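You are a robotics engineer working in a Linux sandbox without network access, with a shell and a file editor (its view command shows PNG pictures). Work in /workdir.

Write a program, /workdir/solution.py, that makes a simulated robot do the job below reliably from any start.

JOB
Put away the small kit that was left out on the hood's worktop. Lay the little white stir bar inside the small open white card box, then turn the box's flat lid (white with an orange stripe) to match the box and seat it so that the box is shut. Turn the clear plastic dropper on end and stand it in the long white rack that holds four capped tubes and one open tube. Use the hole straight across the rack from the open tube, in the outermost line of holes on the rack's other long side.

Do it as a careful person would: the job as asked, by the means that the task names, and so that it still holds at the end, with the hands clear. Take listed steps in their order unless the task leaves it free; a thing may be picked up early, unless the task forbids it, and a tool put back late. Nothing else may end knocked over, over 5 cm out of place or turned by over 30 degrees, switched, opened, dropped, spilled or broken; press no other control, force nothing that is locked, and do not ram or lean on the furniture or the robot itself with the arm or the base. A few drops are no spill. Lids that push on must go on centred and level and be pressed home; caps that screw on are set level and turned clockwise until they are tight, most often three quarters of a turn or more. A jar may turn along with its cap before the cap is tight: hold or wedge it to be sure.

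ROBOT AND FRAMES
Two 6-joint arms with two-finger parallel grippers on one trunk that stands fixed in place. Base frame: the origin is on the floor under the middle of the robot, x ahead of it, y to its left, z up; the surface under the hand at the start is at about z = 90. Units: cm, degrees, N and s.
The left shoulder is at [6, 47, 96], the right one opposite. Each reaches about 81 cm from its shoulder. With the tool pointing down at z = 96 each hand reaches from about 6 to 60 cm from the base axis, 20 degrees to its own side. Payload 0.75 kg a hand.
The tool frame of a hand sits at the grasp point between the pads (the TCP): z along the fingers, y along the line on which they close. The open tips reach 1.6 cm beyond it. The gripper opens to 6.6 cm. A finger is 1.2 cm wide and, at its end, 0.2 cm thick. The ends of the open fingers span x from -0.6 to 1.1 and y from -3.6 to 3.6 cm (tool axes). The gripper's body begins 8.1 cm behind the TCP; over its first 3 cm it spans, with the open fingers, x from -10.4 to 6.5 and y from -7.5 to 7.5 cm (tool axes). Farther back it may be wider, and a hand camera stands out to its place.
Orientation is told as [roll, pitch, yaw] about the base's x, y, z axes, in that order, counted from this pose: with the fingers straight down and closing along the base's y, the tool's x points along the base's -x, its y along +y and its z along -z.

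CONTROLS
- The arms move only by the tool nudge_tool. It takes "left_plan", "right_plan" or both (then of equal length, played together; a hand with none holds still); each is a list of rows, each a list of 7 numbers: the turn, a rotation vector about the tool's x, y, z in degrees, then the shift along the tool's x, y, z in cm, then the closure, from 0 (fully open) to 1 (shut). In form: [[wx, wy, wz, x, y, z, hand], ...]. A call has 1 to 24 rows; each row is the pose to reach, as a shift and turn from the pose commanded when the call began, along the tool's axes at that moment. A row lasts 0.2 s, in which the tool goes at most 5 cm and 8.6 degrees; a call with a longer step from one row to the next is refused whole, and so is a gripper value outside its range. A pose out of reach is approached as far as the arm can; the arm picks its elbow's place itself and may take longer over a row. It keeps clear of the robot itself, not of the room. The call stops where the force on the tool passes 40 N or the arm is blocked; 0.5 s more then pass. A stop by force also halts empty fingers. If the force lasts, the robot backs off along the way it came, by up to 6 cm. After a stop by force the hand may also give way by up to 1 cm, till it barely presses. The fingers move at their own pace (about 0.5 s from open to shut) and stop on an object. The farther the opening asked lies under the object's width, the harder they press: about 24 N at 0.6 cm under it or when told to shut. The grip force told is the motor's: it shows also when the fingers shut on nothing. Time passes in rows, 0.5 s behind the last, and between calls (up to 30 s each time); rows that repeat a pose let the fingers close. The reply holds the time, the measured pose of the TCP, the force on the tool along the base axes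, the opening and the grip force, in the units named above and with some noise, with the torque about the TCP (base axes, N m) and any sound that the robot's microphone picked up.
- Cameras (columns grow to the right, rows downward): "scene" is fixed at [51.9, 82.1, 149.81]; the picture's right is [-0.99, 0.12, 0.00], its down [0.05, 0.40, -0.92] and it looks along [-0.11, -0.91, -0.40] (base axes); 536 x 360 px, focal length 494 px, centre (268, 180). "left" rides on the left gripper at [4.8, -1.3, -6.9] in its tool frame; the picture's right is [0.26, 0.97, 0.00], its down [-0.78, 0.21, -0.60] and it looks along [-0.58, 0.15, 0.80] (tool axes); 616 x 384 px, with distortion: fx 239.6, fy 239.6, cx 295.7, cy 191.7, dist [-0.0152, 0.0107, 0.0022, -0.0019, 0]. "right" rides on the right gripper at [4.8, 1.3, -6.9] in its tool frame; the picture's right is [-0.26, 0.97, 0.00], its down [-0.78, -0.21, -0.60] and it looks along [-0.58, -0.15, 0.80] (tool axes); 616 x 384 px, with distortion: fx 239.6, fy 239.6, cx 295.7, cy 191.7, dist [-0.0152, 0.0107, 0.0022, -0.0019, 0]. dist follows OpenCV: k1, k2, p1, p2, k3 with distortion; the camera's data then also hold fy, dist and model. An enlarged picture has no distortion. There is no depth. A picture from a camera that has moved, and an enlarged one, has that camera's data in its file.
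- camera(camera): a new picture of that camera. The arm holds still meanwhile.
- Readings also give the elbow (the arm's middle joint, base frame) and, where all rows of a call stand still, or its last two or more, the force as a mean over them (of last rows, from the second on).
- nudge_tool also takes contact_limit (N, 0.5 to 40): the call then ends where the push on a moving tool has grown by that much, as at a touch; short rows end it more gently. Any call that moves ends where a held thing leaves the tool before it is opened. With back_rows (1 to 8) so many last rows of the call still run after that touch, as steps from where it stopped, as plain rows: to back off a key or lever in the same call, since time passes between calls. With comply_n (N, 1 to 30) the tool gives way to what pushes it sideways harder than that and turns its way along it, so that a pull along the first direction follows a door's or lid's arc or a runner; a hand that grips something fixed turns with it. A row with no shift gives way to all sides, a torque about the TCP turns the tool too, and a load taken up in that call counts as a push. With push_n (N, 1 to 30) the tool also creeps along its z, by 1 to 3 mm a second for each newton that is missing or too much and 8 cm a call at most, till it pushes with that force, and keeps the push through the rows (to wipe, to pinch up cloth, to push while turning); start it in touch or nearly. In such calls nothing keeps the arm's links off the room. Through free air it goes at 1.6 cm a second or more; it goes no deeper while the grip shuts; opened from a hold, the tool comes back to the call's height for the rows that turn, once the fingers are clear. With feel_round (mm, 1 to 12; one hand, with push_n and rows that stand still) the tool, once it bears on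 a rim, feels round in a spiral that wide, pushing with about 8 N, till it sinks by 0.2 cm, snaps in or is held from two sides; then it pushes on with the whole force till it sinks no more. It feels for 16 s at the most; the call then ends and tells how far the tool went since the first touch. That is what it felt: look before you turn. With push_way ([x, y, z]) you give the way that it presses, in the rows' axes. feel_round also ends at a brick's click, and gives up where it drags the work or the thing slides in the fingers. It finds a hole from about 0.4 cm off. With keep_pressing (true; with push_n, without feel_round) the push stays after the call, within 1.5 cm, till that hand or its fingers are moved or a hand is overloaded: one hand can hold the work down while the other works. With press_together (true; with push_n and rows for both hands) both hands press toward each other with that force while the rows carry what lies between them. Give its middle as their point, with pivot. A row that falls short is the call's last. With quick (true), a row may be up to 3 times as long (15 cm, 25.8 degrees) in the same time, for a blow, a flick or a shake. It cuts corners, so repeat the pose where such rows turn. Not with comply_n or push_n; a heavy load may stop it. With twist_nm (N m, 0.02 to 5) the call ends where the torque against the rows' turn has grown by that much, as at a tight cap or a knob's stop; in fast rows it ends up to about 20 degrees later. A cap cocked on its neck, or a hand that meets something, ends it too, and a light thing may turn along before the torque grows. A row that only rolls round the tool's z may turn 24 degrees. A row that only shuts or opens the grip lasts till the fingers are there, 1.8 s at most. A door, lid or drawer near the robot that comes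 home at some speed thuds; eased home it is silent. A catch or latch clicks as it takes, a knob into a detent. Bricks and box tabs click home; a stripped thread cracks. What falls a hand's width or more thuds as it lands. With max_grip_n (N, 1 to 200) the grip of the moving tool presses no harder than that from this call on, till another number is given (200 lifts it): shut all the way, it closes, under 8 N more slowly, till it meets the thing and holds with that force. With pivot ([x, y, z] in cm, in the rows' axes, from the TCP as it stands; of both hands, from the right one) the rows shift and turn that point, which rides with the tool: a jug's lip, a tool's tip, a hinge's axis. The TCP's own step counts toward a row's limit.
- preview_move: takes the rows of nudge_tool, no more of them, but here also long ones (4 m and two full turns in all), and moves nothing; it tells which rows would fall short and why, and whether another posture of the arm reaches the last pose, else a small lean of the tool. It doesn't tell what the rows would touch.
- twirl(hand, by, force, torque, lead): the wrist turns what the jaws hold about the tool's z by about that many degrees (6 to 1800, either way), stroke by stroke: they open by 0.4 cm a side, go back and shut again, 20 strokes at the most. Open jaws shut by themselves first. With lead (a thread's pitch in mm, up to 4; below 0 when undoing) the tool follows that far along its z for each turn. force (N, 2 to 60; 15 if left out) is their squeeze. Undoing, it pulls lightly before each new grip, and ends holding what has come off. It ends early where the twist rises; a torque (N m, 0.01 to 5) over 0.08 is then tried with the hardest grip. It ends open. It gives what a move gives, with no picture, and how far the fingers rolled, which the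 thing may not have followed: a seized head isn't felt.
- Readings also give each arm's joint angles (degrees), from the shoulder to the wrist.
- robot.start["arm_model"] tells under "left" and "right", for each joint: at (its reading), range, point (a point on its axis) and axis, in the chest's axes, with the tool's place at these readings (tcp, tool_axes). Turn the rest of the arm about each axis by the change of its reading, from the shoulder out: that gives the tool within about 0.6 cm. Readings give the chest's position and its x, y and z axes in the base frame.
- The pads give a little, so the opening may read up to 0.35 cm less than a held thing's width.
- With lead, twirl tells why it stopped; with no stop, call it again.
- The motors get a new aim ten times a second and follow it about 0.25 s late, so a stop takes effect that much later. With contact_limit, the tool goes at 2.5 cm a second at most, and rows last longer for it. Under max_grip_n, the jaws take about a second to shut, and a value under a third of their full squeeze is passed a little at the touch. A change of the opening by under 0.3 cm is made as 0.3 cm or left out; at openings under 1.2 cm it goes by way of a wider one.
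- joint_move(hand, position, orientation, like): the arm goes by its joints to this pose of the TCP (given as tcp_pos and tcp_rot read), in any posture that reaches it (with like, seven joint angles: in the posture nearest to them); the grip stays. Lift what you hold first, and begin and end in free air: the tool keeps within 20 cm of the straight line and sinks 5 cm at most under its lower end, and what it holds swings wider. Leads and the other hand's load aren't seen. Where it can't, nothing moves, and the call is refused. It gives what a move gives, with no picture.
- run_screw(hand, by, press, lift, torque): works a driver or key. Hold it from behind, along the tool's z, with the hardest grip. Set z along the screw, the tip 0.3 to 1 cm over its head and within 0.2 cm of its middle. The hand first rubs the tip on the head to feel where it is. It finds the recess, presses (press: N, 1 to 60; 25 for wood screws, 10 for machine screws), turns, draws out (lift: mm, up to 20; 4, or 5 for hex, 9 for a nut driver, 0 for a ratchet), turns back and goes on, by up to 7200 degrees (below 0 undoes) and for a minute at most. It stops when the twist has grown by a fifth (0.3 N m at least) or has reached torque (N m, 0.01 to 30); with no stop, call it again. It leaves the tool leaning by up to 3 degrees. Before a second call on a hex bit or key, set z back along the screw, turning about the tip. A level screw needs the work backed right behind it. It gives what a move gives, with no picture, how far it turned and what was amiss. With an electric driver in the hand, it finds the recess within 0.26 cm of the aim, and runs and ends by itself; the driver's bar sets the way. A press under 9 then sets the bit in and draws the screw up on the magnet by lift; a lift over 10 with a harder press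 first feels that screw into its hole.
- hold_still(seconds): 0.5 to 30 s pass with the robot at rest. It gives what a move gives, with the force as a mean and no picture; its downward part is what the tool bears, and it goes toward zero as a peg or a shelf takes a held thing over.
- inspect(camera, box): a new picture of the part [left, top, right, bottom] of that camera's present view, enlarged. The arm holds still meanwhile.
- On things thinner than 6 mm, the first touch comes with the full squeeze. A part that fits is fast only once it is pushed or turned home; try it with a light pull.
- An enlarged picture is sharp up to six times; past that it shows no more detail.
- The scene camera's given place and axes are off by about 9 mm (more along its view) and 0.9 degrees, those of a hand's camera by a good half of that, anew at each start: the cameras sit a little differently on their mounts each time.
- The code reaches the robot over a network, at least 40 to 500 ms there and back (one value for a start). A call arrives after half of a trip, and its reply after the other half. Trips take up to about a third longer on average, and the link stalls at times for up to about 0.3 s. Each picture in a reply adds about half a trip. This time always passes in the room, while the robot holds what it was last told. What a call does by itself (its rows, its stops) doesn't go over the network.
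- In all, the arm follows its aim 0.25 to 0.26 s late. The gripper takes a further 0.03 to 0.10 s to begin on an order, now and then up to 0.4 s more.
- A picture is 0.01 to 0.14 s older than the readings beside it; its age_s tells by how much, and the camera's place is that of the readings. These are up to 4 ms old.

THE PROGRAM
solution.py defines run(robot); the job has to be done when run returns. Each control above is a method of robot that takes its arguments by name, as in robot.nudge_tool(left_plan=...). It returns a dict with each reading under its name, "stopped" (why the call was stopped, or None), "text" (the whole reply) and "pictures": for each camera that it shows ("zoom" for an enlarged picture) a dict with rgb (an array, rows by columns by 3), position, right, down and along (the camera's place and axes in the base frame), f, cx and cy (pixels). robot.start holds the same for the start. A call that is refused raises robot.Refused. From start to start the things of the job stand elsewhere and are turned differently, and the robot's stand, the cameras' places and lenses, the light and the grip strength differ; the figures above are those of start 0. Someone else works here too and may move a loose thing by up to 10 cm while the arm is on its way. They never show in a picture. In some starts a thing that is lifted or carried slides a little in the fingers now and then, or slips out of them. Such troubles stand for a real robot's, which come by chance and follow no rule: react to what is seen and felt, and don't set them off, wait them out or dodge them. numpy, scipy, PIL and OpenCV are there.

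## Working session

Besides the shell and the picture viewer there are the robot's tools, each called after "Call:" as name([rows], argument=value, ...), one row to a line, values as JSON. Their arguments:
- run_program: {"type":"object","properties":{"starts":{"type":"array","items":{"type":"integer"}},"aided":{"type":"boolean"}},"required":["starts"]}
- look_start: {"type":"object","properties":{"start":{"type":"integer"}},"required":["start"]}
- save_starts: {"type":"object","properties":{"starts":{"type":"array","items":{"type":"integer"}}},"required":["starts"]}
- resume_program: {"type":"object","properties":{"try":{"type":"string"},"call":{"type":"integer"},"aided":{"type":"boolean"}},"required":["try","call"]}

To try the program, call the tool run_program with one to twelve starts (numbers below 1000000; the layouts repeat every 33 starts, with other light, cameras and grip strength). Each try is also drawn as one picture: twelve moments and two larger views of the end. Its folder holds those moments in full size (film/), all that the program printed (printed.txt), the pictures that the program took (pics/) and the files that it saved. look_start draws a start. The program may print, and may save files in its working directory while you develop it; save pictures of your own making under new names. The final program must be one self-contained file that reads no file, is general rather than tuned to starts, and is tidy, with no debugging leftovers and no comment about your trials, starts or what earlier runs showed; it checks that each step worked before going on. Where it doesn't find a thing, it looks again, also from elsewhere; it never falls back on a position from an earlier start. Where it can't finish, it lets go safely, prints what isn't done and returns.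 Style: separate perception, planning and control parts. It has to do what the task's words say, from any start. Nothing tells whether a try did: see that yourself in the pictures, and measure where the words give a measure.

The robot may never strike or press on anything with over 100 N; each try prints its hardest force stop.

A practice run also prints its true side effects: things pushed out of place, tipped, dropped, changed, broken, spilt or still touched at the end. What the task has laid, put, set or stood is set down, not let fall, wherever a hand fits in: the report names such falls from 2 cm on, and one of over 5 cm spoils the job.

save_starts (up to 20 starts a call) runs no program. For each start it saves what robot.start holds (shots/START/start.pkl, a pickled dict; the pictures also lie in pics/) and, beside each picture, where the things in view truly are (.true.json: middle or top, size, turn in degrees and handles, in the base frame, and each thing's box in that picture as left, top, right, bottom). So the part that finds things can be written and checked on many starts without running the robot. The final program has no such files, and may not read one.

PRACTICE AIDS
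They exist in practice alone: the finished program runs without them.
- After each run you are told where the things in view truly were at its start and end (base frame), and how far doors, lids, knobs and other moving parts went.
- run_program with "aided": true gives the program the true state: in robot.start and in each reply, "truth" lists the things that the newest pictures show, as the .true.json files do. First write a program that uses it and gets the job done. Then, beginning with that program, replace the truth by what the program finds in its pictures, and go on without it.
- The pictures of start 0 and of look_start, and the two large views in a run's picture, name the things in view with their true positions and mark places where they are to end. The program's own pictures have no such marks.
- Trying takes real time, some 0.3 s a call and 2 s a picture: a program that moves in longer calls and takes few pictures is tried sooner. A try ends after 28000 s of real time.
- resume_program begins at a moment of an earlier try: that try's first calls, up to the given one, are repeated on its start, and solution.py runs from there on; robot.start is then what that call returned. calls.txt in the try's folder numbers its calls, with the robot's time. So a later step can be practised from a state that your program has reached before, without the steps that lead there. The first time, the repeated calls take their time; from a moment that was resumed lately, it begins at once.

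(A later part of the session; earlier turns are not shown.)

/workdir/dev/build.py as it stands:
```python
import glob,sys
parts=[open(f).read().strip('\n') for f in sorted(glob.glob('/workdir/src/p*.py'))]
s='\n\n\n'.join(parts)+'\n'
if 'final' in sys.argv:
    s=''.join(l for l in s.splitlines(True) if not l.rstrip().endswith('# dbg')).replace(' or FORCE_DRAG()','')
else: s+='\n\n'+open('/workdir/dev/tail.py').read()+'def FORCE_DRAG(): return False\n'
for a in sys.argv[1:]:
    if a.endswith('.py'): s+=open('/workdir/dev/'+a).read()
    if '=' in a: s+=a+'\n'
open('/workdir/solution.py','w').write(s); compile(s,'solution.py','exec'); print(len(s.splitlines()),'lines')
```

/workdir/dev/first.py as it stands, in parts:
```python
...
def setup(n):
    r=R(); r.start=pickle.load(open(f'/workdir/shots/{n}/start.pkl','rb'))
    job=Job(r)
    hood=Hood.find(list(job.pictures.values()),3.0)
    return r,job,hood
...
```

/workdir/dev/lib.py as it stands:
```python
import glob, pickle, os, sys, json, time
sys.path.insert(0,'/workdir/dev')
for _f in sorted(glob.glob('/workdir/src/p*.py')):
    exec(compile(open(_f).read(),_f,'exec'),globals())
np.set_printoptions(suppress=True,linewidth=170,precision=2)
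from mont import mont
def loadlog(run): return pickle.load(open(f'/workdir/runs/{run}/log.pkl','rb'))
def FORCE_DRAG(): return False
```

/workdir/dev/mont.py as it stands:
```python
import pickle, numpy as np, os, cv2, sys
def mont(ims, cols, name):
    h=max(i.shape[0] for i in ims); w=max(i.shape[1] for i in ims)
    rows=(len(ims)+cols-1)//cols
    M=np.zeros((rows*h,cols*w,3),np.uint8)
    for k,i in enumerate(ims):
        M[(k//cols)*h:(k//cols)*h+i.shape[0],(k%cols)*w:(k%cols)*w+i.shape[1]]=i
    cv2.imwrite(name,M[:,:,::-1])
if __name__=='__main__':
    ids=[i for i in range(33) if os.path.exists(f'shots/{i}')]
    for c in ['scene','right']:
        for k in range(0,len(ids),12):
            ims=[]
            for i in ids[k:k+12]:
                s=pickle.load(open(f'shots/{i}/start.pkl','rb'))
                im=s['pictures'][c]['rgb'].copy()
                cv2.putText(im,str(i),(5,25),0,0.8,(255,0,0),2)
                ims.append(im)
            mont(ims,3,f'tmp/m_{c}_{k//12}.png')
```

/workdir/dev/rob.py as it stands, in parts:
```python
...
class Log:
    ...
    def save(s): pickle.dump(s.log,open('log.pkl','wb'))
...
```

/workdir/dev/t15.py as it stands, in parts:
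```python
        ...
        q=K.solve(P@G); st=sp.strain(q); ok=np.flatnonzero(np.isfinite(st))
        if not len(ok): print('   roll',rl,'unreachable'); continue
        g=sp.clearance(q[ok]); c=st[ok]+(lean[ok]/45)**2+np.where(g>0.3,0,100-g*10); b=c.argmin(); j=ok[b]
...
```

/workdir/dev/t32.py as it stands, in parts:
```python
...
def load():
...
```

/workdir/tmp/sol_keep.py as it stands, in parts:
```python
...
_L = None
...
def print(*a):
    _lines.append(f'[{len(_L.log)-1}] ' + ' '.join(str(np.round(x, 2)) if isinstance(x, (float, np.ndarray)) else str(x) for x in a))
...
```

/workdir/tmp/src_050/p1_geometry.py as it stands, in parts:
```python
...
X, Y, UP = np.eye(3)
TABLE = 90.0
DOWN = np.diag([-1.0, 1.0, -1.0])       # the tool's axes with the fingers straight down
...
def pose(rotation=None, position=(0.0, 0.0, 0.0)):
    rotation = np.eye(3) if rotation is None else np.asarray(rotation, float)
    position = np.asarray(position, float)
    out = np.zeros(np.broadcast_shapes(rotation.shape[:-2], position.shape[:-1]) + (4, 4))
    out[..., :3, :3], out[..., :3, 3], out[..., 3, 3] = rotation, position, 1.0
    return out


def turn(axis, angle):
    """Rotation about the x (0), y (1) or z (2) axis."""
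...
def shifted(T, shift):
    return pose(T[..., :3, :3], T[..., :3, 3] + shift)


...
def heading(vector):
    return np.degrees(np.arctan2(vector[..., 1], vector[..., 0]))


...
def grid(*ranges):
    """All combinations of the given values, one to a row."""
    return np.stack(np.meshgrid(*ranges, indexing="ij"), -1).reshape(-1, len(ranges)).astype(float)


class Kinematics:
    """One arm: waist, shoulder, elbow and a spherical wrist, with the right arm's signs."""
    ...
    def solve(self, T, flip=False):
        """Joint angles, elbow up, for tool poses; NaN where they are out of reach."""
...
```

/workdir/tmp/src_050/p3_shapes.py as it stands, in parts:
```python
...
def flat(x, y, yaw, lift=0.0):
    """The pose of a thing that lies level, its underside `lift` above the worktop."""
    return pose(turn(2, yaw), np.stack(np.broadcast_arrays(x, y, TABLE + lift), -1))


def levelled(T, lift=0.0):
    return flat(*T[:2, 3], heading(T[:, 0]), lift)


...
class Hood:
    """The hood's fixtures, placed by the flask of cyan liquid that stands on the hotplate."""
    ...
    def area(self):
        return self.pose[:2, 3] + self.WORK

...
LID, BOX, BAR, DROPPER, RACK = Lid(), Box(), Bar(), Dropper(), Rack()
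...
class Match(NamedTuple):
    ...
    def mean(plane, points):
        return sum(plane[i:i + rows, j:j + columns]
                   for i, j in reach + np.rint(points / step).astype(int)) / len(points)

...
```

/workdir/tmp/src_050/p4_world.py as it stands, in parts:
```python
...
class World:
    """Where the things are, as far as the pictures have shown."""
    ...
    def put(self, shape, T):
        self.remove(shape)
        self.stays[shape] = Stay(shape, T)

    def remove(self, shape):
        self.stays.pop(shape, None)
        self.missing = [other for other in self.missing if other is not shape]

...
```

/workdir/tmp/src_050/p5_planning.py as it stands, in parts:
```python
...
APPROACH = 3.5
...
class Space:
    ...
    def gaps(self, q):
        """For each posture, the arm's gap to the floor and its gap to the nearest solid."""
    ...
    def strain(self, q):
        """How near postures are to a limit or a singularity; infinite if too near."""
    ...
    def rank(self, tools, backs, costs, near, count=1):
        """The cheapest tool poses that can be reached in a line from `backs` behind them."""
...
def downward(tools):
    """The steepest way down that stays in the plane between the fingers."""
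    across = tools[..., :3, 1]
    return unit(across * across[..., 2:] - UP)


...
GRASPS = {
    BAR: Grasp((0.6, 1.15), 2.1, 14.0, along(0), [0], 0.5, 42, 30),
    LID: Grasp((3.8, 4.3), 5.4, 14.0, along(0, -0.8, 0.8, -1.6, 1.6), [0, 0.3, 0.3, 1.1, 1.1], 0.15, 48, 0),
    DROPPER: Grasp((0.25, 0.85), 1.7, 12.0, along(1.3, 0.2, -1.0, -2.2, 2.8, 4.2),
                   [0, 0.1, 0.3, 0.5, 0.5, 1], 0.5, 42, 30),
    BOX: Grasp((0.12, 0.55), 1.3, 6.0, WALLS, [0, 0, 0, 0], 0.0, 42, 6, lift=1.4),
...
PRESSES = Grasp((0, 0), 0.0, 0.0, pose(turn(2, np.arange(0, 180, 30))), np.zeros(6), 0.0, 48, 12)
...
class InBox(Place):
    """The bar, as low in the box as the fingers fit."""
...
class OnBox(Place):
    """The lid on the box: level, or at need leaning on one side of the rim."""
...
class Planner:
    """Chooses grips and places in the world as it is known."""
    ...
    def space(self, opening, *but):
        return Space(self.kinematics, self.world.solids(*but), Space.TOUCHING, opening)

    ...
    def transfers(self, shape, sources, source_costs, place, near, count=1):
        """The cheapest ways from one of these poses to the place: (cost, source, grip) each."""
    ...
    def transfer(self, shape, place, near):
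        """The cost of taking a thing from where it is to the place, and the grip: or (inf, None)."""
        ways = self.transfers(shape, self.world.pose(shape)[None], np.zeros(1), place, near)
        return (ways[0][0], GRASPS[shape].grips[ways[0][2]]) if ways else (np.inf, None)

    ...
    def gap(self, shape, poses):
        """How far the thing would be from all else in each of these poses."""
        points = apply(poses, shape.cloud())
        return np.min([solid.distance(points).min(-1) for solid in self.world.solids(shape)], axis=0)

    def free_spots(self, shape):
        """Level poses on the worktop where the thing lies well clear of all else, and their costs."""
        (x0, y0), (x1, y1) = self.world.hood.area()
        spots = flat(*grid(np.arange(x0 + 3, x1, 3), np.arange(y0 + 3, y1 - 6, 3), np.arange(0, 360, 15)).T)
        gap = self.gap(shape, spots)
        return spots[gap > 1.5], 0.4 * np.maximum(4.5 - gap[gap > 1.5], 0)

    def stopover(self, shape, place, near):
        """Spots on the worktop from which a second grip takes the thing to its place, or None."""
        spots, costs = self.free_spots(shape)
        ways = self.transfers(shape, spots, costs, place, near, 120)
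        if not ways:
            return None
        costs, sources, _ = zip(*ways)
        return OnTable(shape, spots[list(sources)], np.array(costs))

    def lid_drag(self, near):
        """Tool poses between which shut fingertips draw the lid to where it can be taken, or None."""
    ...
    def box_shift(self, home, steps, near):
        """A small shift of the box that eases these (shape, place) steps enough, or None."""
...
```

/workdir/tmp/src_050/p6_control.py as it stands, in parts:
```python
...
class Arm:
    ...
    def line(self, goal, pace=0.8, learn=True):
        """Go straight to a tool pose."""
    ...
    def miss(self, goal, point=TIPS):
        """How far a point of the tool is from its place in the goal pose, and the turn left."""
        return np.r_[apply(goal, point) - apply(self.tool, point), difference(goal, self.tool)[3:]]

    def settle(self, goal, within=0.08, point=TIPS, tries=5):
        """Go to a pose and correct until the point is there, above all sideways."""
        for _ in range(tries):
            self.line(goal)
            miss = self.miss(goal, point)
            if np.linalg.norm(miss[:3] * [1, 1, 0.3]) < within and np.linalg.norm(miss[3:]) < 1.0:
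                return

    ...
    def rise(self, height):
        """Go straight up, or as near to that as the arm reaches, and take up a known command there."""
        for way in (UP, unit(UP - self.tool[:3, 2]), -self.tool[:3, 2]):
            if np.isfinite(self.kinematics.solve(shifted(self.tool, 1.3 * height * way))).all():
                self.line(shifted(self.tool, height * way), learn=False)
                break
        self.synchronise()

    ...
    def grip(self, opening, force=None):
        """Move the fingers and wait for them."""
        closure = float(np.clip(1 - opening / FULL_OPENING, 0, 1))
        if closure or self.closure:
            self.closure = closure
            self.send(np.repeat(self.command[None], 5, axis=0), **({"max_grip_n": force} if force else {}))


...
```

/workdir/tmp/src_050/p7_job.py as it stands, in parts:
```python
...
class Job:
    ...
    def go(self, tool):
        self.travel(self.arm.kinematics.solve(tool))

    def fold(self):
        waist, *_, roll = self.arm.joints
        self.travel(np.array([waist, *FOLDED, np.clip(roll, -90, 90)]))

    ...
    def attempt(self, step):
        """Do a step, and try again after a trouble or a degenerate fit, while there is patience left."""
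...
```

```bash
cd /workdir; cat dev/t35.py | head -40; sed -n 371,380p src/p3_shapes.py; cat src/p6_control.py; nproc; ls shots | wc -l
```

```text
from aimed import *
import glob,re,pickle,os
def dataset():
    D=[]
    for d in sorted(glob.glob('/workdir/runs/02[78]_start*')+glob.glob('/workdir/runs/03*_start*')+glob.glob('/workdir/runs/01[89]_start*')):
        try: R=Run(d.split('/')[-1])
        except Exception: continue
        for m in re.finditer(r'\[(\d+)\] > let_go InRack',R.trace):
            i0=int(m[1]); i=next((j for j in range(i0,min(i0+6,len(R.L))) if R.L[j][0]=='camera'),None)
            if i is None: continue
            n=R.note(i0); T=R.truth(i)
            if 'rack' not in n['stays']: continue
            c=np.array(T['dropper']['centre'])-T['sample rack front hole']['top']
            if np.hypot(*c[:2])>2.2: continue
            p=R.pic(i); p.channels={}
            D.append((d.split('/')[-1],dict(R.L[i][2]['pictures'][R.side]),p.pose,n['stays']['rack'],c,T['dropper']['tilt']))
    return D
if __name__=='__main__':
    D=dataset(); pickle.dump(D,open('/workdir/tmp/stand.pkl','wb')); print(len(D))
    def solids(self):
        """The fixtures, and the other apparatus behind the rack and to both sides of the work."""
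        T = self.pose
        others = [block(T, (24, 50), (-60, 100), (0, 80), margin=1.0),
                  block(T, (-16, 30), (-42, -19), (0, 36)),
                  block(T, (10, 30), (48, 100), (0, 16), margin=1.0)]
        return [s._replace(margin=s.margin + self.doubt) for s in self.fixtures() + others]


LID, BOX, BAR, DROPPER, RACK = Lid(), Box(), Bar(), Dropper(), Rack()
# ----------------------------------------------------------------------------------------------
# Control: making a soft arm with friction go where it is meant to
# ----------------------------------------------------------------------------------------------

def read_pose(reading, side):
    rotation = Rotation.from_euler("xyz", reading[side + "_tcp_rot"], degrees=True).as_matrix()
    return pose(rotation @ DOWN, reading[side + "_tcp_pos"])


def fell_short(reading):
    """Whether a row was out of reach by more than a trifle."""
    gaps = re.findall(r"short by ([\d.]+) cm and ([\d.]+) degrees", reading["text"])
    return "out of reach" in reading["text"] and (
        not gaps or any(float(cm) > 0.5 or float(degrees) > 5 for cm, degrees in gaps))


class Friction:
    """Learns how far each joint's command must lead it: a middle, plus or minus a dead band."""

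    def __init__(self, kinematics):
        self.kinematics = kinematics
        self.state = np.array([0, -0.9, 0.2, 0, -0.2, 0] + [0.15, 1.1, 0.45, 0.3, 0.35, 0.25])
        self.doubt = np.diag(np.array([0.2, 0.5, 0.4, 0.3, 0.3, 0.3]
                                      + [0.1, 0.4, 0.2, 0.15, 0.15, 0.15]) ** 2)

    def lead(self, ways):
        return self.state[:6] + ways * self.state[6:]

    def learn(self, command, before, after, ways):
        moved = after - before
        self.doubt[:6, :6] += np.diag((0.04 + 0.004 * np.minimum(abs(moved), 40)) ** 2)
        surprise = command - after - self.lead(ways)
        told = (ways != 0) & ((moved * ways > 0.3) | (surprise * ways > 0))
        here = self.kinematics.forward(after)
        slope = difference(self.kinematics.forward(after + 0.01 * np.eye(6)), here).T / 0.01
        jitter = np.linalg.pinv(slope) * [0.07, 0.07, 0.07, 0.1, 0.1, 0.1]
        noise = (jitter @ jitter.T + 0.01 * np.eye(6))[np.ix_(told, told)]
        model = np.c_[np.eye(6), np.diag(ways)][told]
        gain = self.doubt @ model.T @ np.linalg.inv(model @ self.doubt @ model.T + noise)
        self.state = self.state + gain @ np.clip(surprise[told], -1.5, 1.5)
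        self.doubt = self.doubt - gain @ model @ self.doubt


class Arm:
    """One arm, moved in true joint angles and true poses as far as the estimate knows them."""

    def __init__(self, robot, estimate):
        self.robot, self.estimate, self.kinematics = robot, estimate, estimate.kinematics
        self.side = self.kinematics.side
        self.friction = Friction(self.kinematics)
        self.reading = robot.start
        self.closure, self.snapped = 0.0, False
        self.command = read_pose(self.reading, self.side)

    @property
    def read(self):
        told = self.kinematics.joints(self.reading)
        solved = self.kinematics.solve(read_pose(self.reading, self.side), flip=told[4] < 0)
        return solved if (abs(solved - told) < 1.5).all() else told

    @property
    def joints(self):
        return self.estimate.true_joints(self.read)

    @property
    def tool(self):
        return self.kinematics.forward(self.joints)

    @property
    def opening(self):
        return self.reading[self.side + "_width"]

    def call(self, control, **arguments):
        """Use one of the robot's controls; Trouble if it is refused or stops short."""
        try:
            self.reading = getattr(self.robot, control)(**arguments)
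        except self.robot.Refused as refusal:
            raise Trouble(f"a move was refused ({refusal})") from refusal
        self.snapped |= "snap" in str(self.reading.get("heard"))
        if self.reading["stopped"] or fell_short(self.reading):
            self.command = self.kinematics.forward(self.read + self.friction.lead(0))
            raise Trouble(f"a move was cut short ({self.reading['stopped'] or 'out of reach'})")

    def synchronise(self):
        """Command the pose that holds the arm where it is, so that the command is known."""
        self.command = self.kinematics.forward(self.read + self.friction.lead(0))
        angles = Rotation.from_matrix(self.command[:3, :3] @ DOWN).as_euler("xyz", degrees=True)
        self.call("joint_move", hand=self.side, position=self.command[:3, 3].tolist(),
                  orientation=angles.tolist(), like=list(self.reading[self.side + "_joint angles"]))

    def send(self, poses, **options):
        """Play commanded tool poses as rows."""
        for first in range(0, len(poses), 24):
            part = poses[first:first + 24]
            steps = difference(inverse(self.command) @ part, np.eye(4))
            rows = np.c_[steps[:, 3:], steps[:, :3], np.full(len(part), self.closure)].tolist()
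            self.call("nudge_tool", **{self.side + "_plan": rows}, **options)
            self.command = part[-1]

    def follow(self, way, pace=2.5, learn=True, corners=True):
        """Go through these postures, about `pace` cm to a row, leading each joint's friction."""
        before = last = self.read
        ways, postures = np.zeros(6), []
        for goal in self.estimate.read_joints(np.asarray(way)):
            step = difference(*self.kinematics.forward([goal, last]))
            length = max(np.linalg.norm(step[:3]), 0.4 * np.linalg.norm(step[3:]),
                         0.5 * abs(goal - last) @ SWING)
            ways = np.where(abs(goal - last) > 0.08, np.sign(goal - last), 0.0)
            postures += postures[-1:] if corners else []
            postures += list(np.linspace(last, goal, 2 + int(length / pace))[1:]
                             + self.friction.lead(ways))
            last = goal
        poses = [self.command]
        for goal in self.kinematics.forward(postures + postures[-1:]):
            step = difference(goal, poses[-1])
            count = 1 + int(max(np.linalg.norm(step[:3]) / 4.5, np.linalg.norm(step[3:]) / 8))
            poses += list(displaced(poses[-1], np.arange(1, count + 1)[:, None] / count * step))
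        self.send(np.array(poses[1:]))
        if learn:
            self.friction.learn(postures[-1], before, self.read, ways)

    def line(self, goal, pace=0.8, learn=True):
        """Go straight to a tool pose."""
        step = difference(goal, self.tool)
        count = 1 + int(max(np.linalg.norm(step[:3]) / 2.5, np.linalg.norm(step[3:]) / 6))
        way = self.kinematics.solve(
            displaced(self.tool, np.arange(1, count + 1)[:, None] / count * step))
        if not np.isfinite(way).all() or abs(way[0] - self.joints).max() > 45:
            raise Trouble("a straight move is out of reach")
        self.follow(way, pace, learn, corners=False)

    def wipe(self, start, end, depth):
        """Slide from one tool pose to another, pressing down as if to go `depth` deeper."""
        step = difference(end, start)
        way = displaced(start, np.linspace(0, step, 2 + int(np.linalg.norm(step[:3]) / 2)))
        self.follow(self.kinematics.solve(shifted(way, -depth * UP)), 0.5, learn=False, corners=False)

    def miss(self, goal, point=TIPS):
        """How far a point of the tool is from its place in the goal pose, and the turn left."""
        return np.r_[apply(goal, point) - apply(self.tool, point), difference(goal, self.tool)[3:]]

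    def settle(self, goal, within=0.08, point=TIPS, tries=5):
        """Go to a pose and correct until the point is there, above all sideways."""
        for _ in range(tries):
            self.line(goal)
            miss = self.miss(goal, point)
            if np.linalg.norm(miss[:3] * [1, 1, 0.3]) < within and np.linalg.norm(miss[3:]) < 1.0:
                return

    def touch(self, goal, way, point=TIPS, lowest=-1.0):
        """Creep along `way` until something bears or the `lowest` height over the goal; the height."""
        height = np.inf
        for depth in np.arange(-0.25, 1.0, 0.25):
            self.line(shifted(goal, depth * way), pace=0.4, learn=False)
            before, height = height, -self.miss(goal, point)[2]
            if height < lowest or (depth > 0 and before - height < 0.08):
                break
        return height

    def rise(self, height):
        """Go straight up, or as near to that as the arm reaches, and take up a known command there."""
        for way in (UP, unit(UP - self.tool[:3, 2]), -self.tool[:3, 2]):
            if np.isfinite(self.kinematics.solve(shifted(self.tool, 1.3 * height * way))).all():
                self.line(shifted(self.tool, height * way), learn=False)
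                break
        self.synchronise()

    def relax(self):
        """Stop pressing, without moving."""
        self.line(self.tool, learn=False)

    def grip(self, opening, force=None):
        """Move the fingers and wait for them."""
        closure = float(np.clip(1 - opening / FULL_OPENING, 0, 1))
        if closure or self.closure:
            self.closure = closure
            self.send(np.repeat(self.command[None], 5, axis=0), **({"max_grip_n": force} if force else {}))


class Cameras:
    """The pictures of one arm's hand camera and of the scene camera."""

    def __init__(self, robot, estimate):
        self.robot, self.estimate, self.side = robot, estimate, estimate.kinematics.side

    def hand(self):
        picture = Picture(self.robot.camera(camera=self.side)["pictures"][self.side])
        picture.view = View(self.estimate.kinematics.solve(picture.told @ inverse(self.estimate.told_mount)))
        return self.estimate.aim(picture)

    def scene(self):
        picture = Picture(self.robot.camera(camera="scene")["pictures"]["scene"])
        picture.view = self.estimate.scene
        return self.estimate.aim(picture)

    def closer(self, picture, points, pad=14):
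        """An enlarged picture of the part that shows these points; None if that gains little.

        It gets its own exposure, so it also helps against glare.
        """
        pixels, size = picture.project(points), np.array([picture.width, picture.height])
        low, high = np.clip([pixels.min(0) - pad, pixels.max(0) + pad], 0, size)
        half = size / 2 * max(1 / 6, *((high - low) / size))
        if half[0] > size[0] * (0.45 if picture.glared(points) else 0.33) or (high <= low).any():
            return None
        middle = np.clip((low + high) / 2, half, size - half)
        reply = self.robot.inspect(camera="scene" if picture.view.joints is None else self.side,
                                   box=[int(v) for v in np.r_[middle - half, middle + half]])
        enlarged = Picture(reply["pictures"]["zoom"])
        enlarged.view = picture.view
        return self.estimate.aim(enlarged)
2
73
```

```bash
cd /workdir; sed -n 66,127p src/p3_shapes.py; grep -n "def flat" -A8 src/p1_geometry.py; ls shots | sort -n | tr '\n' ' '; cat shots/22/*/*scene.true.json 2>/dev/null | head -30; ls shots/22 shots/22/*
```

```text
class Probe(NamedTuple):
    """On a level plane through a thing, `inner` points outdo `outer` ones by about `contrast`."""
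    channel: str
    height: float
    inner: np.ndarray
    outer: np.ndarray
    contrast: float
    least: float = 0.0
    weight: float = 1.0

    def vote(self, inner, outer):
        excess, headroom = inner - outer - self.least, np.clip((256 - outer) / 70, 0.3, 1)
        return excess / (abs(excess) + self.contrast * headroom)

    def points(self):
        level = np.r_[self.inner, self.outer]
        return np.c_[level, np.full(len(level), self.height)]


def side_probes(length, width, inset, outset, channel, height, contrast, centre=(0.0, 0.0)):
    """Probes along the sides of a rectangle, two to a long side."""
    probes = []
    for middle, half, out in sides(length, width):
        for part in ([(-0.8, -0.1), (0.1, 0.8)] if out[1] else [(-0.5, 0.5)]):
            line = (middle + row(*part)[:, None] * half)[:, :2] + centre
            probes.append(Probe(channel, height, line - inset * out[:2], line + outset * out[:2],
                                contrast))
    return probes


class Shape:
    """A thing's looks. Its frame lies in the middle of its underside, x along its length.

    Views that fall on its top with a sine under `steep` may mistake one part of it for another.
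    It is measured where a share `glimpse` of its probes shows, and by no fewer than `fewest` marks.
    """
    name, size, period, probes = "", (0.0, 0.0, 0.0), 180.0, []
    yaw_step, play, sure, steep, lead = 5.0, 0.0, 0.45, 0.0, np.zeros(3)
    glimpse, fewest = 0.3, 4

    def edges(self, eye):
        return []

    def corners(self):
        length, width, height = self.size
        return grid([-length / 2, length / 2], [-width / 2, width / 2], [0, height])

    def apart(self, T, other):
        return np.linalg.norm(apply(T, self.corners()) - apply(other, self.corners()), axis=1).max()

    def surroundings(self):
        """Points on the worktop round the thing."""
        return np.concatenate([middle + row(-1, 1, 5)[:, None] * half + 0.7 * out
                               for middle, half, out in sides(*self.size[:2])])

    def solids(self, T):
        return [Solid(T, self.size, margin=0.2)]

    def cloud(self):
        return np.concatenate([solid.cloud(1.2) for solid in self.solids(np.eye(4))])


0 1 2 3 4 5 6 7 8 9 10 11 12 13 14 15 16 17 18 19 20 21 22 23 24 25 26 27 29 30 31 32 84 1000 1001 1002 1003 1004 1005 1006 1007 1008 1009 1010 1011 1012 1013 1014 1015 1016 1017 1019 1020 1021 1022 1023 1024 1025 1026 1027 1028 1029 1030 1031 1032 1033 1034 1035 1036 1037 1038 1039 1040 {"time_s": 0.0, "things": [{"name": "stir bar", "centre": [40.6, 1.8, 90.5], "size": [3.8, 1.0, 1.0], "yaw": -60.0, "tilt": 0, "foot_top_z": [90.0, 91.0], "box": [289, 246, 310, 261]}, {"name": "indicator paper box", "centre": [40.4, -5.8, 91.3], "size": [7.0, 4.0, 2.7], "yaw": 93.0, "tilt": 0, "foot_top_z": [90.0, 92.7], "box": [297, 260, 341, 312]}, {"name": "dropper", "centre": [47.9, 5.2, 90.7], "size": [15.5, 1.3, 1.4], "yaw": 63.0, "tilt": 0, "foot_top_z": [90.0, 91.4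], "box": [325, 198, 333, 261]}, {"name": "sample rack front hole", "top": [60.2, -1.5, 90.5], "size": [1.7, 1.7], "yaw": -92.0}, {"name": "heat knob", "centre": [32.9, -16.5, 96.6], "handles": [[32.8, -16.5, 96.8]], "moves": "turns", "axis": [0.49, 0.0, -0.87], "pivot": [33.2, -16.5, 96.0], "now": 0.0, "shut_open": [0.0, 270.0], "box": [293, 333, 315, 353]}, {"name": "rubber stopper", "centre": [61.0, 32.0, 103.7], "size": [3.7, 3.7, 2.8], "yaw": -60.0, "tilt": 0, "foot_top_z": [102.3, 105.1], "box": [324, 65, 342, 81]}, {"name": "stir knob", "centre": [32.9, -26.0, 96.6], "handles": [[32.8, -26.0, 96.8]], "moves": "turns", "axis": [0.49, 0.0, -0.87], "pivot": [33.2, -26.0, 96.0], "now": 90.0, "shut_open": [0.0, 270.0]}, {"name": "large flask", "centre": [44.8, -21.0, 110.1], "size": [12.8, 12.5, 20.5], "yaw": -104.0, "tilt": 0, "foot_top_z": [99.9, 120.3], "box": [356, 195, 469, 360]}, {"name": "thermometer", "centre": [44.8, -21.4, 116.6], "size": [1.2, 1.1, 29.3], "yaw": -135.0, "tilt": 0, "foot_top_z": [101.9, 131.2], "box": [439, 118, 484, 227]}, {"name": "hotplate stirrer", "centre": [41.3, -21.2, 115.0], "size": [15.3, 23.8, 50.0], "yaw": -90.0, "tilt": 0, "foot_top_z": [90.0, 140.0], "box": [271, 135, 536, 360]}, {"name": "small flask", "centre": [61.0, 32.0, 96.8], "size": [8.1, 8.1, 13.5], "yaw": -60.0, "tilt": 0, "foot_top_z": [90.0, 103.5], "box": [310, 75, 347, 140]}, {"name": "box lid", "centre": [38.0, 10.0, 90.1], "size": [7.2, 4.2, 0.3], "yaw": -90.0, "tilt": 0, "foot_top_z": [90.0, 90.3], "box": [264, 209, 286, 242]}, {"name": "mixer switch", "centre": [65.1, 42.6, 92.9], "handles": [[64.8, 42.6, 92.8]], "moves": "turns", "axis": [0.0, 1.0, 0.0], "pivot": [65.4, 42.6, 92.9], "now": -11.0, "shut_open": [-11.0, 11.0]}, {"name": "mixer cup", "centre": [72.0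, 45.0, 100.0], "handles": [[72.0, 45.0, 99.9]], "moves": "slides", "axis": [0.0, 0.0, -1.0], "now": -0.0, "shut_open": [0.0, 0.4], "box": [342, 47, 356, 60]}, {"name": "tube cap", "centre": [65.9, -3.6, 99.9], "size": [1.6, 1.6, 1.2], "yaw": -120.0, "tilt": 0, "foot_top_z": [99.3, 100.4], "box": [453, 189, 465, 201]}, {"name": "sample rack", "centre": [63.1, -0.7, 92.6], "size": [23.6, 8.3, 5.2], "yaw": -92.0, "tilt": 0, "foot_top_z": [90.0, 95.2], "box": [369, 162, 491, 280]}]}shots/22/start.pkl

shots/22:
pics
start.pkl

shots/22/pics:
000_left.json
000_left.png
000_left.true.json
000_right.json
000_right.png
000_right.true.json
000_scene.json
000_scene.png
000_scene.true.json
```

```bash
cd /workdir; cat > dev/st.py <<'E'
# offline planning states built from the true places
from lib import *
def truth(n):
    T={}
    for f in glob.glob(f'/workdir/shots/{n}/pics/*.true.json'):
        for t in json.load(open(f))['things']: T[t['name']]=t
    return T
class S:
    def __init__(s,n):
        st=pickle.load(open(f'/workdir/shots/{n}/start.pkl','rb')); T=truth(n); s.T=T
        if 'large flask' in T: fx,fy=T['large flask']['centre'][:2]
        else: fx,fy=np.array(T['box lid']['centre'][:2])+[6.8,-31]
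        hood=Hood(flat(fx,fy,0.0),0.0)
        s.side='left' if hood.area()[:,1].mean()>25 else 'right'
        s.k=Kinematics(st,s.side); s.w=World(None,hood); s.p=Planner(s.k,s.w); s.f=np.array([fx,fy])
        s.w.put(RACK,flat(fx+18.3,fy+20.3,-92.0))
        for sh,nm in ((BOX,'indicator paper box'),(DROPPER,'dropper'),(LID,'box lid'),(BAR,'stir bar')):
            if nm in T: s.w.put(sh,flat(*T[nm]['centre'][:2],T[nm]['yaw']))
        s.w.missing=[]
        s.near=s.k.solve(pose(DOWN,[fx-3,fy+20,105]))
E
cat > dev/t36.py <<'E'
from st import *
s=S(22); w,p=s.w,s.p; w.remove(BAR)
w.put(BOX,flat(37.4,-7.5,113))
for yaw in (112,-68):
    w.put(LID,flat(30.4,-5.9,yaw)); t=time.time()
    print('direct',p.transfer(LID,OnBox(),s.near)[0],time.time()-t); t=time.time()
    d=p.lid_drag(s.near); print('drag',None if d is None else (d[1]-d[0])[:3,3],time.time()-t); t=time.time()
    so=p.stopover(LID,OnBox(),s.near); print('stopover',so and p.transfer(LID,so,s.near)[0],time.time()-t); t=time.time()
    b=p.box_shift(flat(40.4,-5.8,93),[(LID,OnBox())],s.near); print('shift',b,time.time()-t)
    g=GRASPS[LID]; sp=p.space(g.opening,LID); picks=w.pose(LID)@g.grips
    print('any pick',sp.rank(picks,-APPROACH*downward(picks),g.costs,s.near,3))
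    q=s.k.solve(picks); ok=np.isfinite(sp.strain(q)); print('reachable',ok.sum(),len(ok), 'gaps',sp.gaps(q[ok]).max(0))
    print('gap lid',p.gap(LID,w.pose(LID)))
E
cd dev; python t36.py
```

```text
direct inf 0.008709907531738281
drag None 0.03949904441833496
stopover None 0.35481953620910645
shift None 0.43931078910827637
any pick []
reachable 162 170 gaps [ 1.  -0.5]
gap lid -0.6
direct inf 0.009549617767333984
drag None 0.03513598442077637
stopover None 0.28534913063049316
shift None 0.42873311042785645
any pick []
reachable 162 170 gaps [ 1.  -0.5]
gap lid -0.6
```

```bash
cd /workdir; cat > dev/t37.py <<'E'
from st import *
s=S(22); w,p=s.w,s.p; w.remove(BAR)
w.put(BOX,flat(37.4,-7.5,113)); w.put(LID,flat(30.4,-5.9,112)); near=s.near; self=p
lying, space = self.world.pose(LID), self.space(0.0, LID)
distance, bearing = grid([2.5, 4.0, 6.0, 9.0], np.arange(0, 360, 30)).T
shifts = distance[:, None] * turn(2, bearing)[:, :, 0]
ways = shifted(levelled(lying), np.linspace(0, shifts, 7))
gaps = self.gap(LID, ways)
usable = np.flatnonzero((gaps[-1] > 1.0) & (gaps > np.minimum(gaps[0] - 0.1, 0.5)).all(0))
print(usable,distance[usable],bearing[usable])
for i in range(len(distance)):
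    if bearing[i] in(30,60,90): print(distance[i],bearing[i],gaps[:,i])
spots,costs=p.free_spots(LID); print(len(spots)); ws=p.transfers(LID,spots,costs,OnBox(),near,10); print([(round(c,1),spots[i][:2,3],heading(spots[i][:,0])) for c,i,_ in ws])
for i in usable:
    print(distance[i],bearing[i],p.transfers(LID,ways[-1,[i]],np.zeros(1),OnBox(),near))
E
cd dev; python t37.py
```

```text
[] [] []
2.5 30.0 [-0.6  -0.6  -0.6  -0.6  -0.25 -0.52 -0.92]
2.5 60.0 [-0.6  -0.6  -0.6  -0.6  -0.6  -0.6  -0.45]
2.5 90.0 [-0.6 -0.6 -0.6 -0.6 -0.6 -0.6 -0.6]
4.0 30.0 [-0.6  -0.6  -0.54 -0.44 -1.08 -1.73 -2.01]
4.0 60.0 [-0.6  -0.6  -0.6  -0.6  -0.55 -1.08 -0.72]
4.0 90.0 [-0.6 -0.6 -0.6 -0.6 -0.6 -0.6 -0.6]
6.0 30.0 [-0.6  -0.6  -0.44 -1.41 -2.01 -2.07 -2.13]
6.0 60.0 [-0.6  -0.6  -0.6  -0.81 -0.72 -0.12  0.48]
6.0 90.0 [-0.6 -0.6 -0.6 -0.6 -0.6 -0.6 -0.6]
9.0 30.0 [-0.6  -0.4  -1.41 -1.84 -2.13 -1.69 -1.25]
9.0 60.0 [-0.6  -0.6  -0.81 -0.42  0.48  1.4   2.32]
9.0 90.0 [-0.6 -0.6 -0.6 -0.6 -0.6 -0.6 -0.6]
512
[]
```

```bash
cd /workdir; python - <<'E'
from PIL import Image
import glob
P=sorted(glob.glob('runs/053_start121/pics/*zoom.png'))[-14:]
ims=[Image.open(f).convert('RGB').resize((462,288)) for f in P[:12]]
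W=Image.new('RGB',(462*4,288*3))
for i,im in enumerate(ims): W.paste(im,(462*(i%4),288*(i//4)))
W.save('/tmp/z.png')
E
```

```text
(no output)
```

View /tmp/z.png

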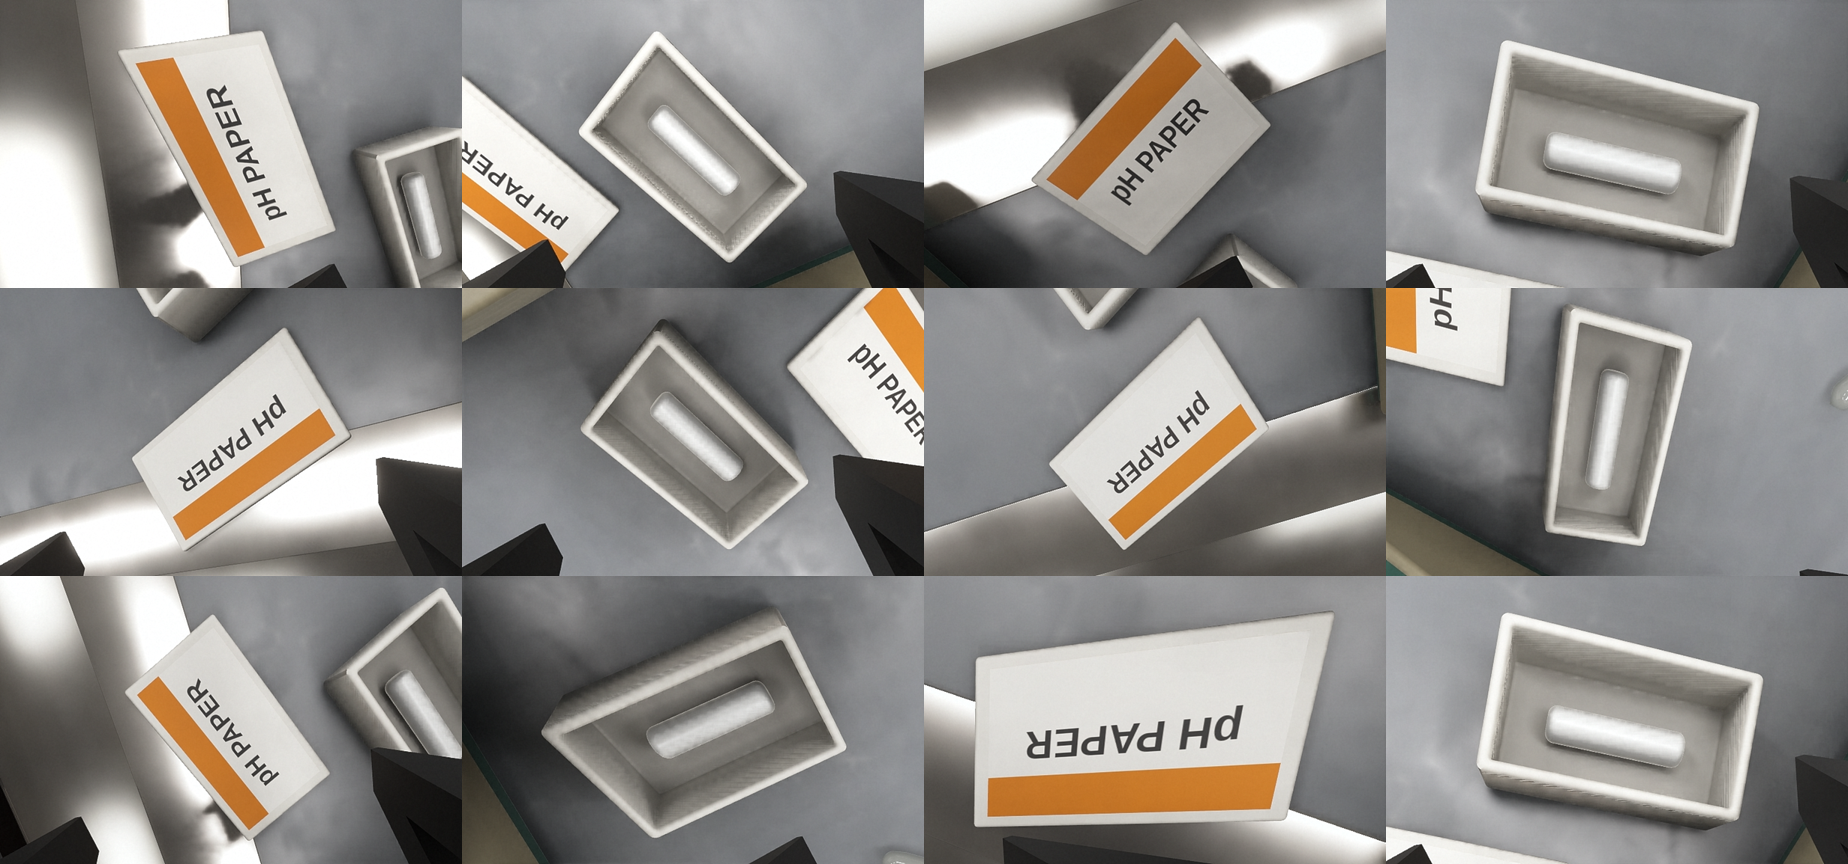

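```bash
cd /workdir; cat > dev/t38.py <<'E'
from st import *
s=S(22); w,p=s.w,s.p; print(s.near, s.side); near=s.near
print('lid at start -> box at start',p.transfer(LID,OnBox(),near)[0],'bar',p.transfer(BAR,InBox(),near)[0])
w.remove(BAR)
for b in [(37.4,-7.5,113),(37.4,-7.0,113),(37.0,-7.5,113),(37.4,-6.5,113),(38,-4,113),(37.4,-7.5,93),(40.4,-5.8,93),(40.4,-2.2,93)]:
    w.put(BOX,flat(*b)); print(b,p.transfer(LID,OnBox(),near)[0])
E
cd dev; python t38.py; grep -n "def solve" -A32 ../src/p1_geometry.py
```

```text
[52.11   nan   nan   nan   nan   nan] right
lid at start -> box at start inf bar inf
(37.4, -7.5, 113) inf
(37.4, -7.0, 113) inf
(37.0, -7.5, 113) inf
(37.4, -6.5, 113) inf
(38, -4, 113) inf
(37.4, -7.5, 93) inf
(40.4, -5.8, 93) inf
(40.4, -2.2, 93) inf
123:    def solve(self, T, flip=False):
124-        """Joint angles, elbow up, for tool poses; NaN where they are out of reach."""
125-        upper, fore, hand = self.lengths
126-        wrist = T[..., :3, 3] - hand * T[..., :3, 2] - self.shoulder
127-        cosine = ((wrist ** 2).sum(-1) - upper ** 2 - fore ** 2) / (2 * upper * fore)
128-        bend = np.arccos(np.where(abs(cosine) < 1, cosine, np.nan))
129-        lean = (np.arctan2(np.hypot(wrist[..., 0], wrist[..., 1]), wrist[..., 2])
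130-                - np.arctan2(fore * np.sin(bend), upper + fore * np.cos(bend)))
131-        q = [heading(wrist), np.degrees(lean) - self.crank, np.degrees(bend) + self.crank]
132-        M = np.swapaxes(turn(2, q[0]) @ turn(1, q[1] + q[2]), -1, -2) @ T[..., :3, :3]
133-        s = -1.0 if flip else 1.0
134-        q += [np.degrees(np.arctan2(s * M[..., 1, 2], s * M[..., 0, 2])),
135-              s * np.degrees(np.arccos(np.clip(M[..., 2, 2], -1, 1))),
136-              np.degrees(np.arctan2(s * M[..., 2, 1], -s * M[..., 2, 0]))]
137-        return np.stack(q, -1)
138-
139-    def gravity(self, q):
140-        """The links' weight as a torque on each joint (N m, roughly)."""
141-        elbow, fore, tool = self.chain(q)
142-        wrist = fore[..., :3, 3]
143-        side = turn(2, np.asarray(q)[..., 0])[..., 1]
144-        weights = [(8.0, (self.shoulder + elbow) / 2), (7.5, (elbow + wrist) / 2),
145-                   (9.0, (wrist + tool[..., :3, 3]) / 2)]
146-        joints = [(self.shoulder, side, 0), (elbow, side, 1),
147-                  (wrist, fore[..., :3, 2], 2), (wrist, fore[..., :3, 1], 2)]
148-        torques = [sum((np.cross(at - origin, -w * UP) * axis).sum(-1) for w, at in weights[first:])
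149-                   for origin, axis, first in joints]
150-        none = np.zeros_like(torques[0])
151-        return np.stack([none, *torques, none], -1) / 100
```

```bash
cd /workdir; sed -i 's/s.near=s.k.solve(pose(DOWN,\[fx-3,fy+20,105\]))/s.near=np.array([heading(np.array([fx-3,fy+20,0])-s.k.shoulder),10,80,0,70,0.])/' dev/st.py; cd dev; python t38.py; python t36.py
cat > exp_sill.py <<'E'
# ---- experiment: the sill's profile by touch
def _run(robot):
    job=Job(robot); job.attempt(job.prepare); job.attempt(job.survey); arm,w=job.arm,job.world
    print('Hood',w.hood.pose[:2,3]); arm.grip(0.0,14.0); out=[]
    fl=_L.truth['large flask']['centre']
    for dx in (-14.5,-16.3,-17.3,-18.3,-19.3,-20.3,-21.3,-22.3,-23.3):
        p=np.array([fl[0]+dx,fl[1]+22,TABLE]); sp=job.planner.space(0.0)
        starts=shifted(PRESSES.grips,p+0.7*UP); f=sp.rank(starts,APPROACH*UP,PRESSES.costs*5,arm.joints)
        if not f: out.append((dx,None)); continue
        g=shifted(starts[f[0][1]],-0.7*UP)
        job.go(shifted(g,4*UP)); arm.settle(shifted(g,2.0*UP)); h=2.0
        for z in np.arange(1.6,-1.2,-0.25):
            arm.line(shifted(g,z*UP),pace=0.4,learn=False); b,h=h,-arm.miss(g)[2]
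            if h-z>0.45: break
        out.append((dx,round(float(h),2),round(float(z),2))); arm.rise(3.5)
    import builtins; builtins.print(out); job.fold()
E
cd ..; python dev/build.py exp_sill.py
```

```text
[52.11 10.   80.    0.   70.    0.  ] right
lid at start -> box at start 18.72776241988945 bar 3.1934883755770964
(37.4, -7.5, 113) 2.7959717109680318
(37.4, -7.0, 113) 3.7930280263130545
(37.0, -7.5, 113) 2.466854754690006
(37.4, -6.5, 113) 4.800302142112189
(38, -4, 113) 6.287022503038559
(37.4, -7.5, 93) 9.585041213838116
(40.4, -5.8, 93) 18.72776241988945
(40.4, -2.2, 93) 2.696289435593369
direct inf 0.11922287940979004
drag None 0.0363011360168457
stopover inf 3.0033726692199707
shift None 5.641723155975342
any pick []
reachable 162 170 gaps [ 1.  -0.5]
gap lid -0.6
direct inf 0.10054206848144531
drag None 0.03407096862792969
stopover inf 2.8548026084899902
shift None 5.414061784744263
any pick []
reachable 162 170 gaps [ 1.  -0.5]
gap lid -0.6
2553 lines
```

Call:
run_program(starts=[21], aided=true)

```text
start 21: the program ran to its end; ended at 303 s after 172 calls; force stops 0; side effects: none; picture: runs/054_start21/film.png
truly, at the start (base frame, cm): stir bar middle [41.4, -15.2, 90.5], turned -55.0 degrees; indicator paper box middle [56.0, -13.7, 91.3], turned -7.0 degrees; dropper middle [62.1, -12.4, 90.7], turned 90.0 degrees; sample rack front hole top [70.2, -11.5, 90.5], turned -92.0 degrees; heat knob middle [42.9, -26.5, 96.6], turned to 0.0 degrees (shut 0.0, open 270.0); stir knob middle [42.9, -36.0, 96.6], turned to 90.0 degrees (shut 0.0, open 270.0); large flask middle [54.8, -31.0, 110.1], turned -104.0 degrees; hotplate stirrer middle [51.3, -31.2, 115.0], turned -90.0 degrees; box lid middle [48.0, 0.0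, 90.1], turned -90.0 degrees; small beaker middle [70.0, 46.0, 93.6], turned -125.0 degrees; teaspoon middle [68.5, 65.5, 90.7], turned -84.0 degrees; battery balance tare key middle [75.1, 54.1, 93.6], slid to -0.0 (shut 0.0, open 0.2); rubber stopper middle [71.0, 22.0, 103.7], turned -60.0 degrees; mixer switch middle [75.1, 32.6, 92.9], turned to -11.0 degrees (shut -11.0, open 11.0); small flask middle [71.0, 22.0, 96.8], turned -60.0 degrees
truly, at the end (base frame, cm): stir bar middle [41.4, -15.2, 90.5], turned -55.0 degrees; indicator paper box middle [56.0, -13.7, 91.3], turned -7.0 degrees; dropper middle [62.1, -12.4, 90.7], turned 90.0 degrees; sample rack front hole top [70.2, -11.5, 90.5], turned -92.0 degrees; stir knob middle [42.9, -36.0, 96.6], turned to 90.0 degrees (shut 0.0, open 270.0); heat knob middle [42.9, -26.5, 96.6], turned to 0.0 degrees (shut 0.0, open 270.0); large flask middle [54.8, -31.0, 110.1], turned -104.0 degrees; hotplate stirrer middle [51.3, -31.2, 115.0], turned -90.0 degrees
truly, parts that move: heat knob turns from 0 (shut) to 270 (open) degrees: 0 at the start, 0 to 0 on the way, 0 at the end; stir knob turns from 0 (shut) to 270 (open) degrees: 90 at the start, 90 to 90 on the way, 90 at the end; battery balance tare key slides from 0 (shut) to 2 (open) mm: -0 at the start, -0 to -0 on the way, -0 at the end; mixer switch turns from -11 (shut) to 11 (open) degrees: -11 at the start, -11 to -11 on the way, -11 at the end
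[(-14.5, 0.14, -0.4), (-16.3, 0.12, -0.4), (-17.3, 0.16, -0.4), (-18.3, 0.14, -0.4), (-19.3, 0.15, -0.4), (-20.3, -0.02, -0.65), (-21.3, -0.21, -0.9), (-22.3, -0.38, -0.9), (-23.3, -0.61, -1.15)]
[35] Hood [ 55.09 -30.83] cpu 22s calls 173
```

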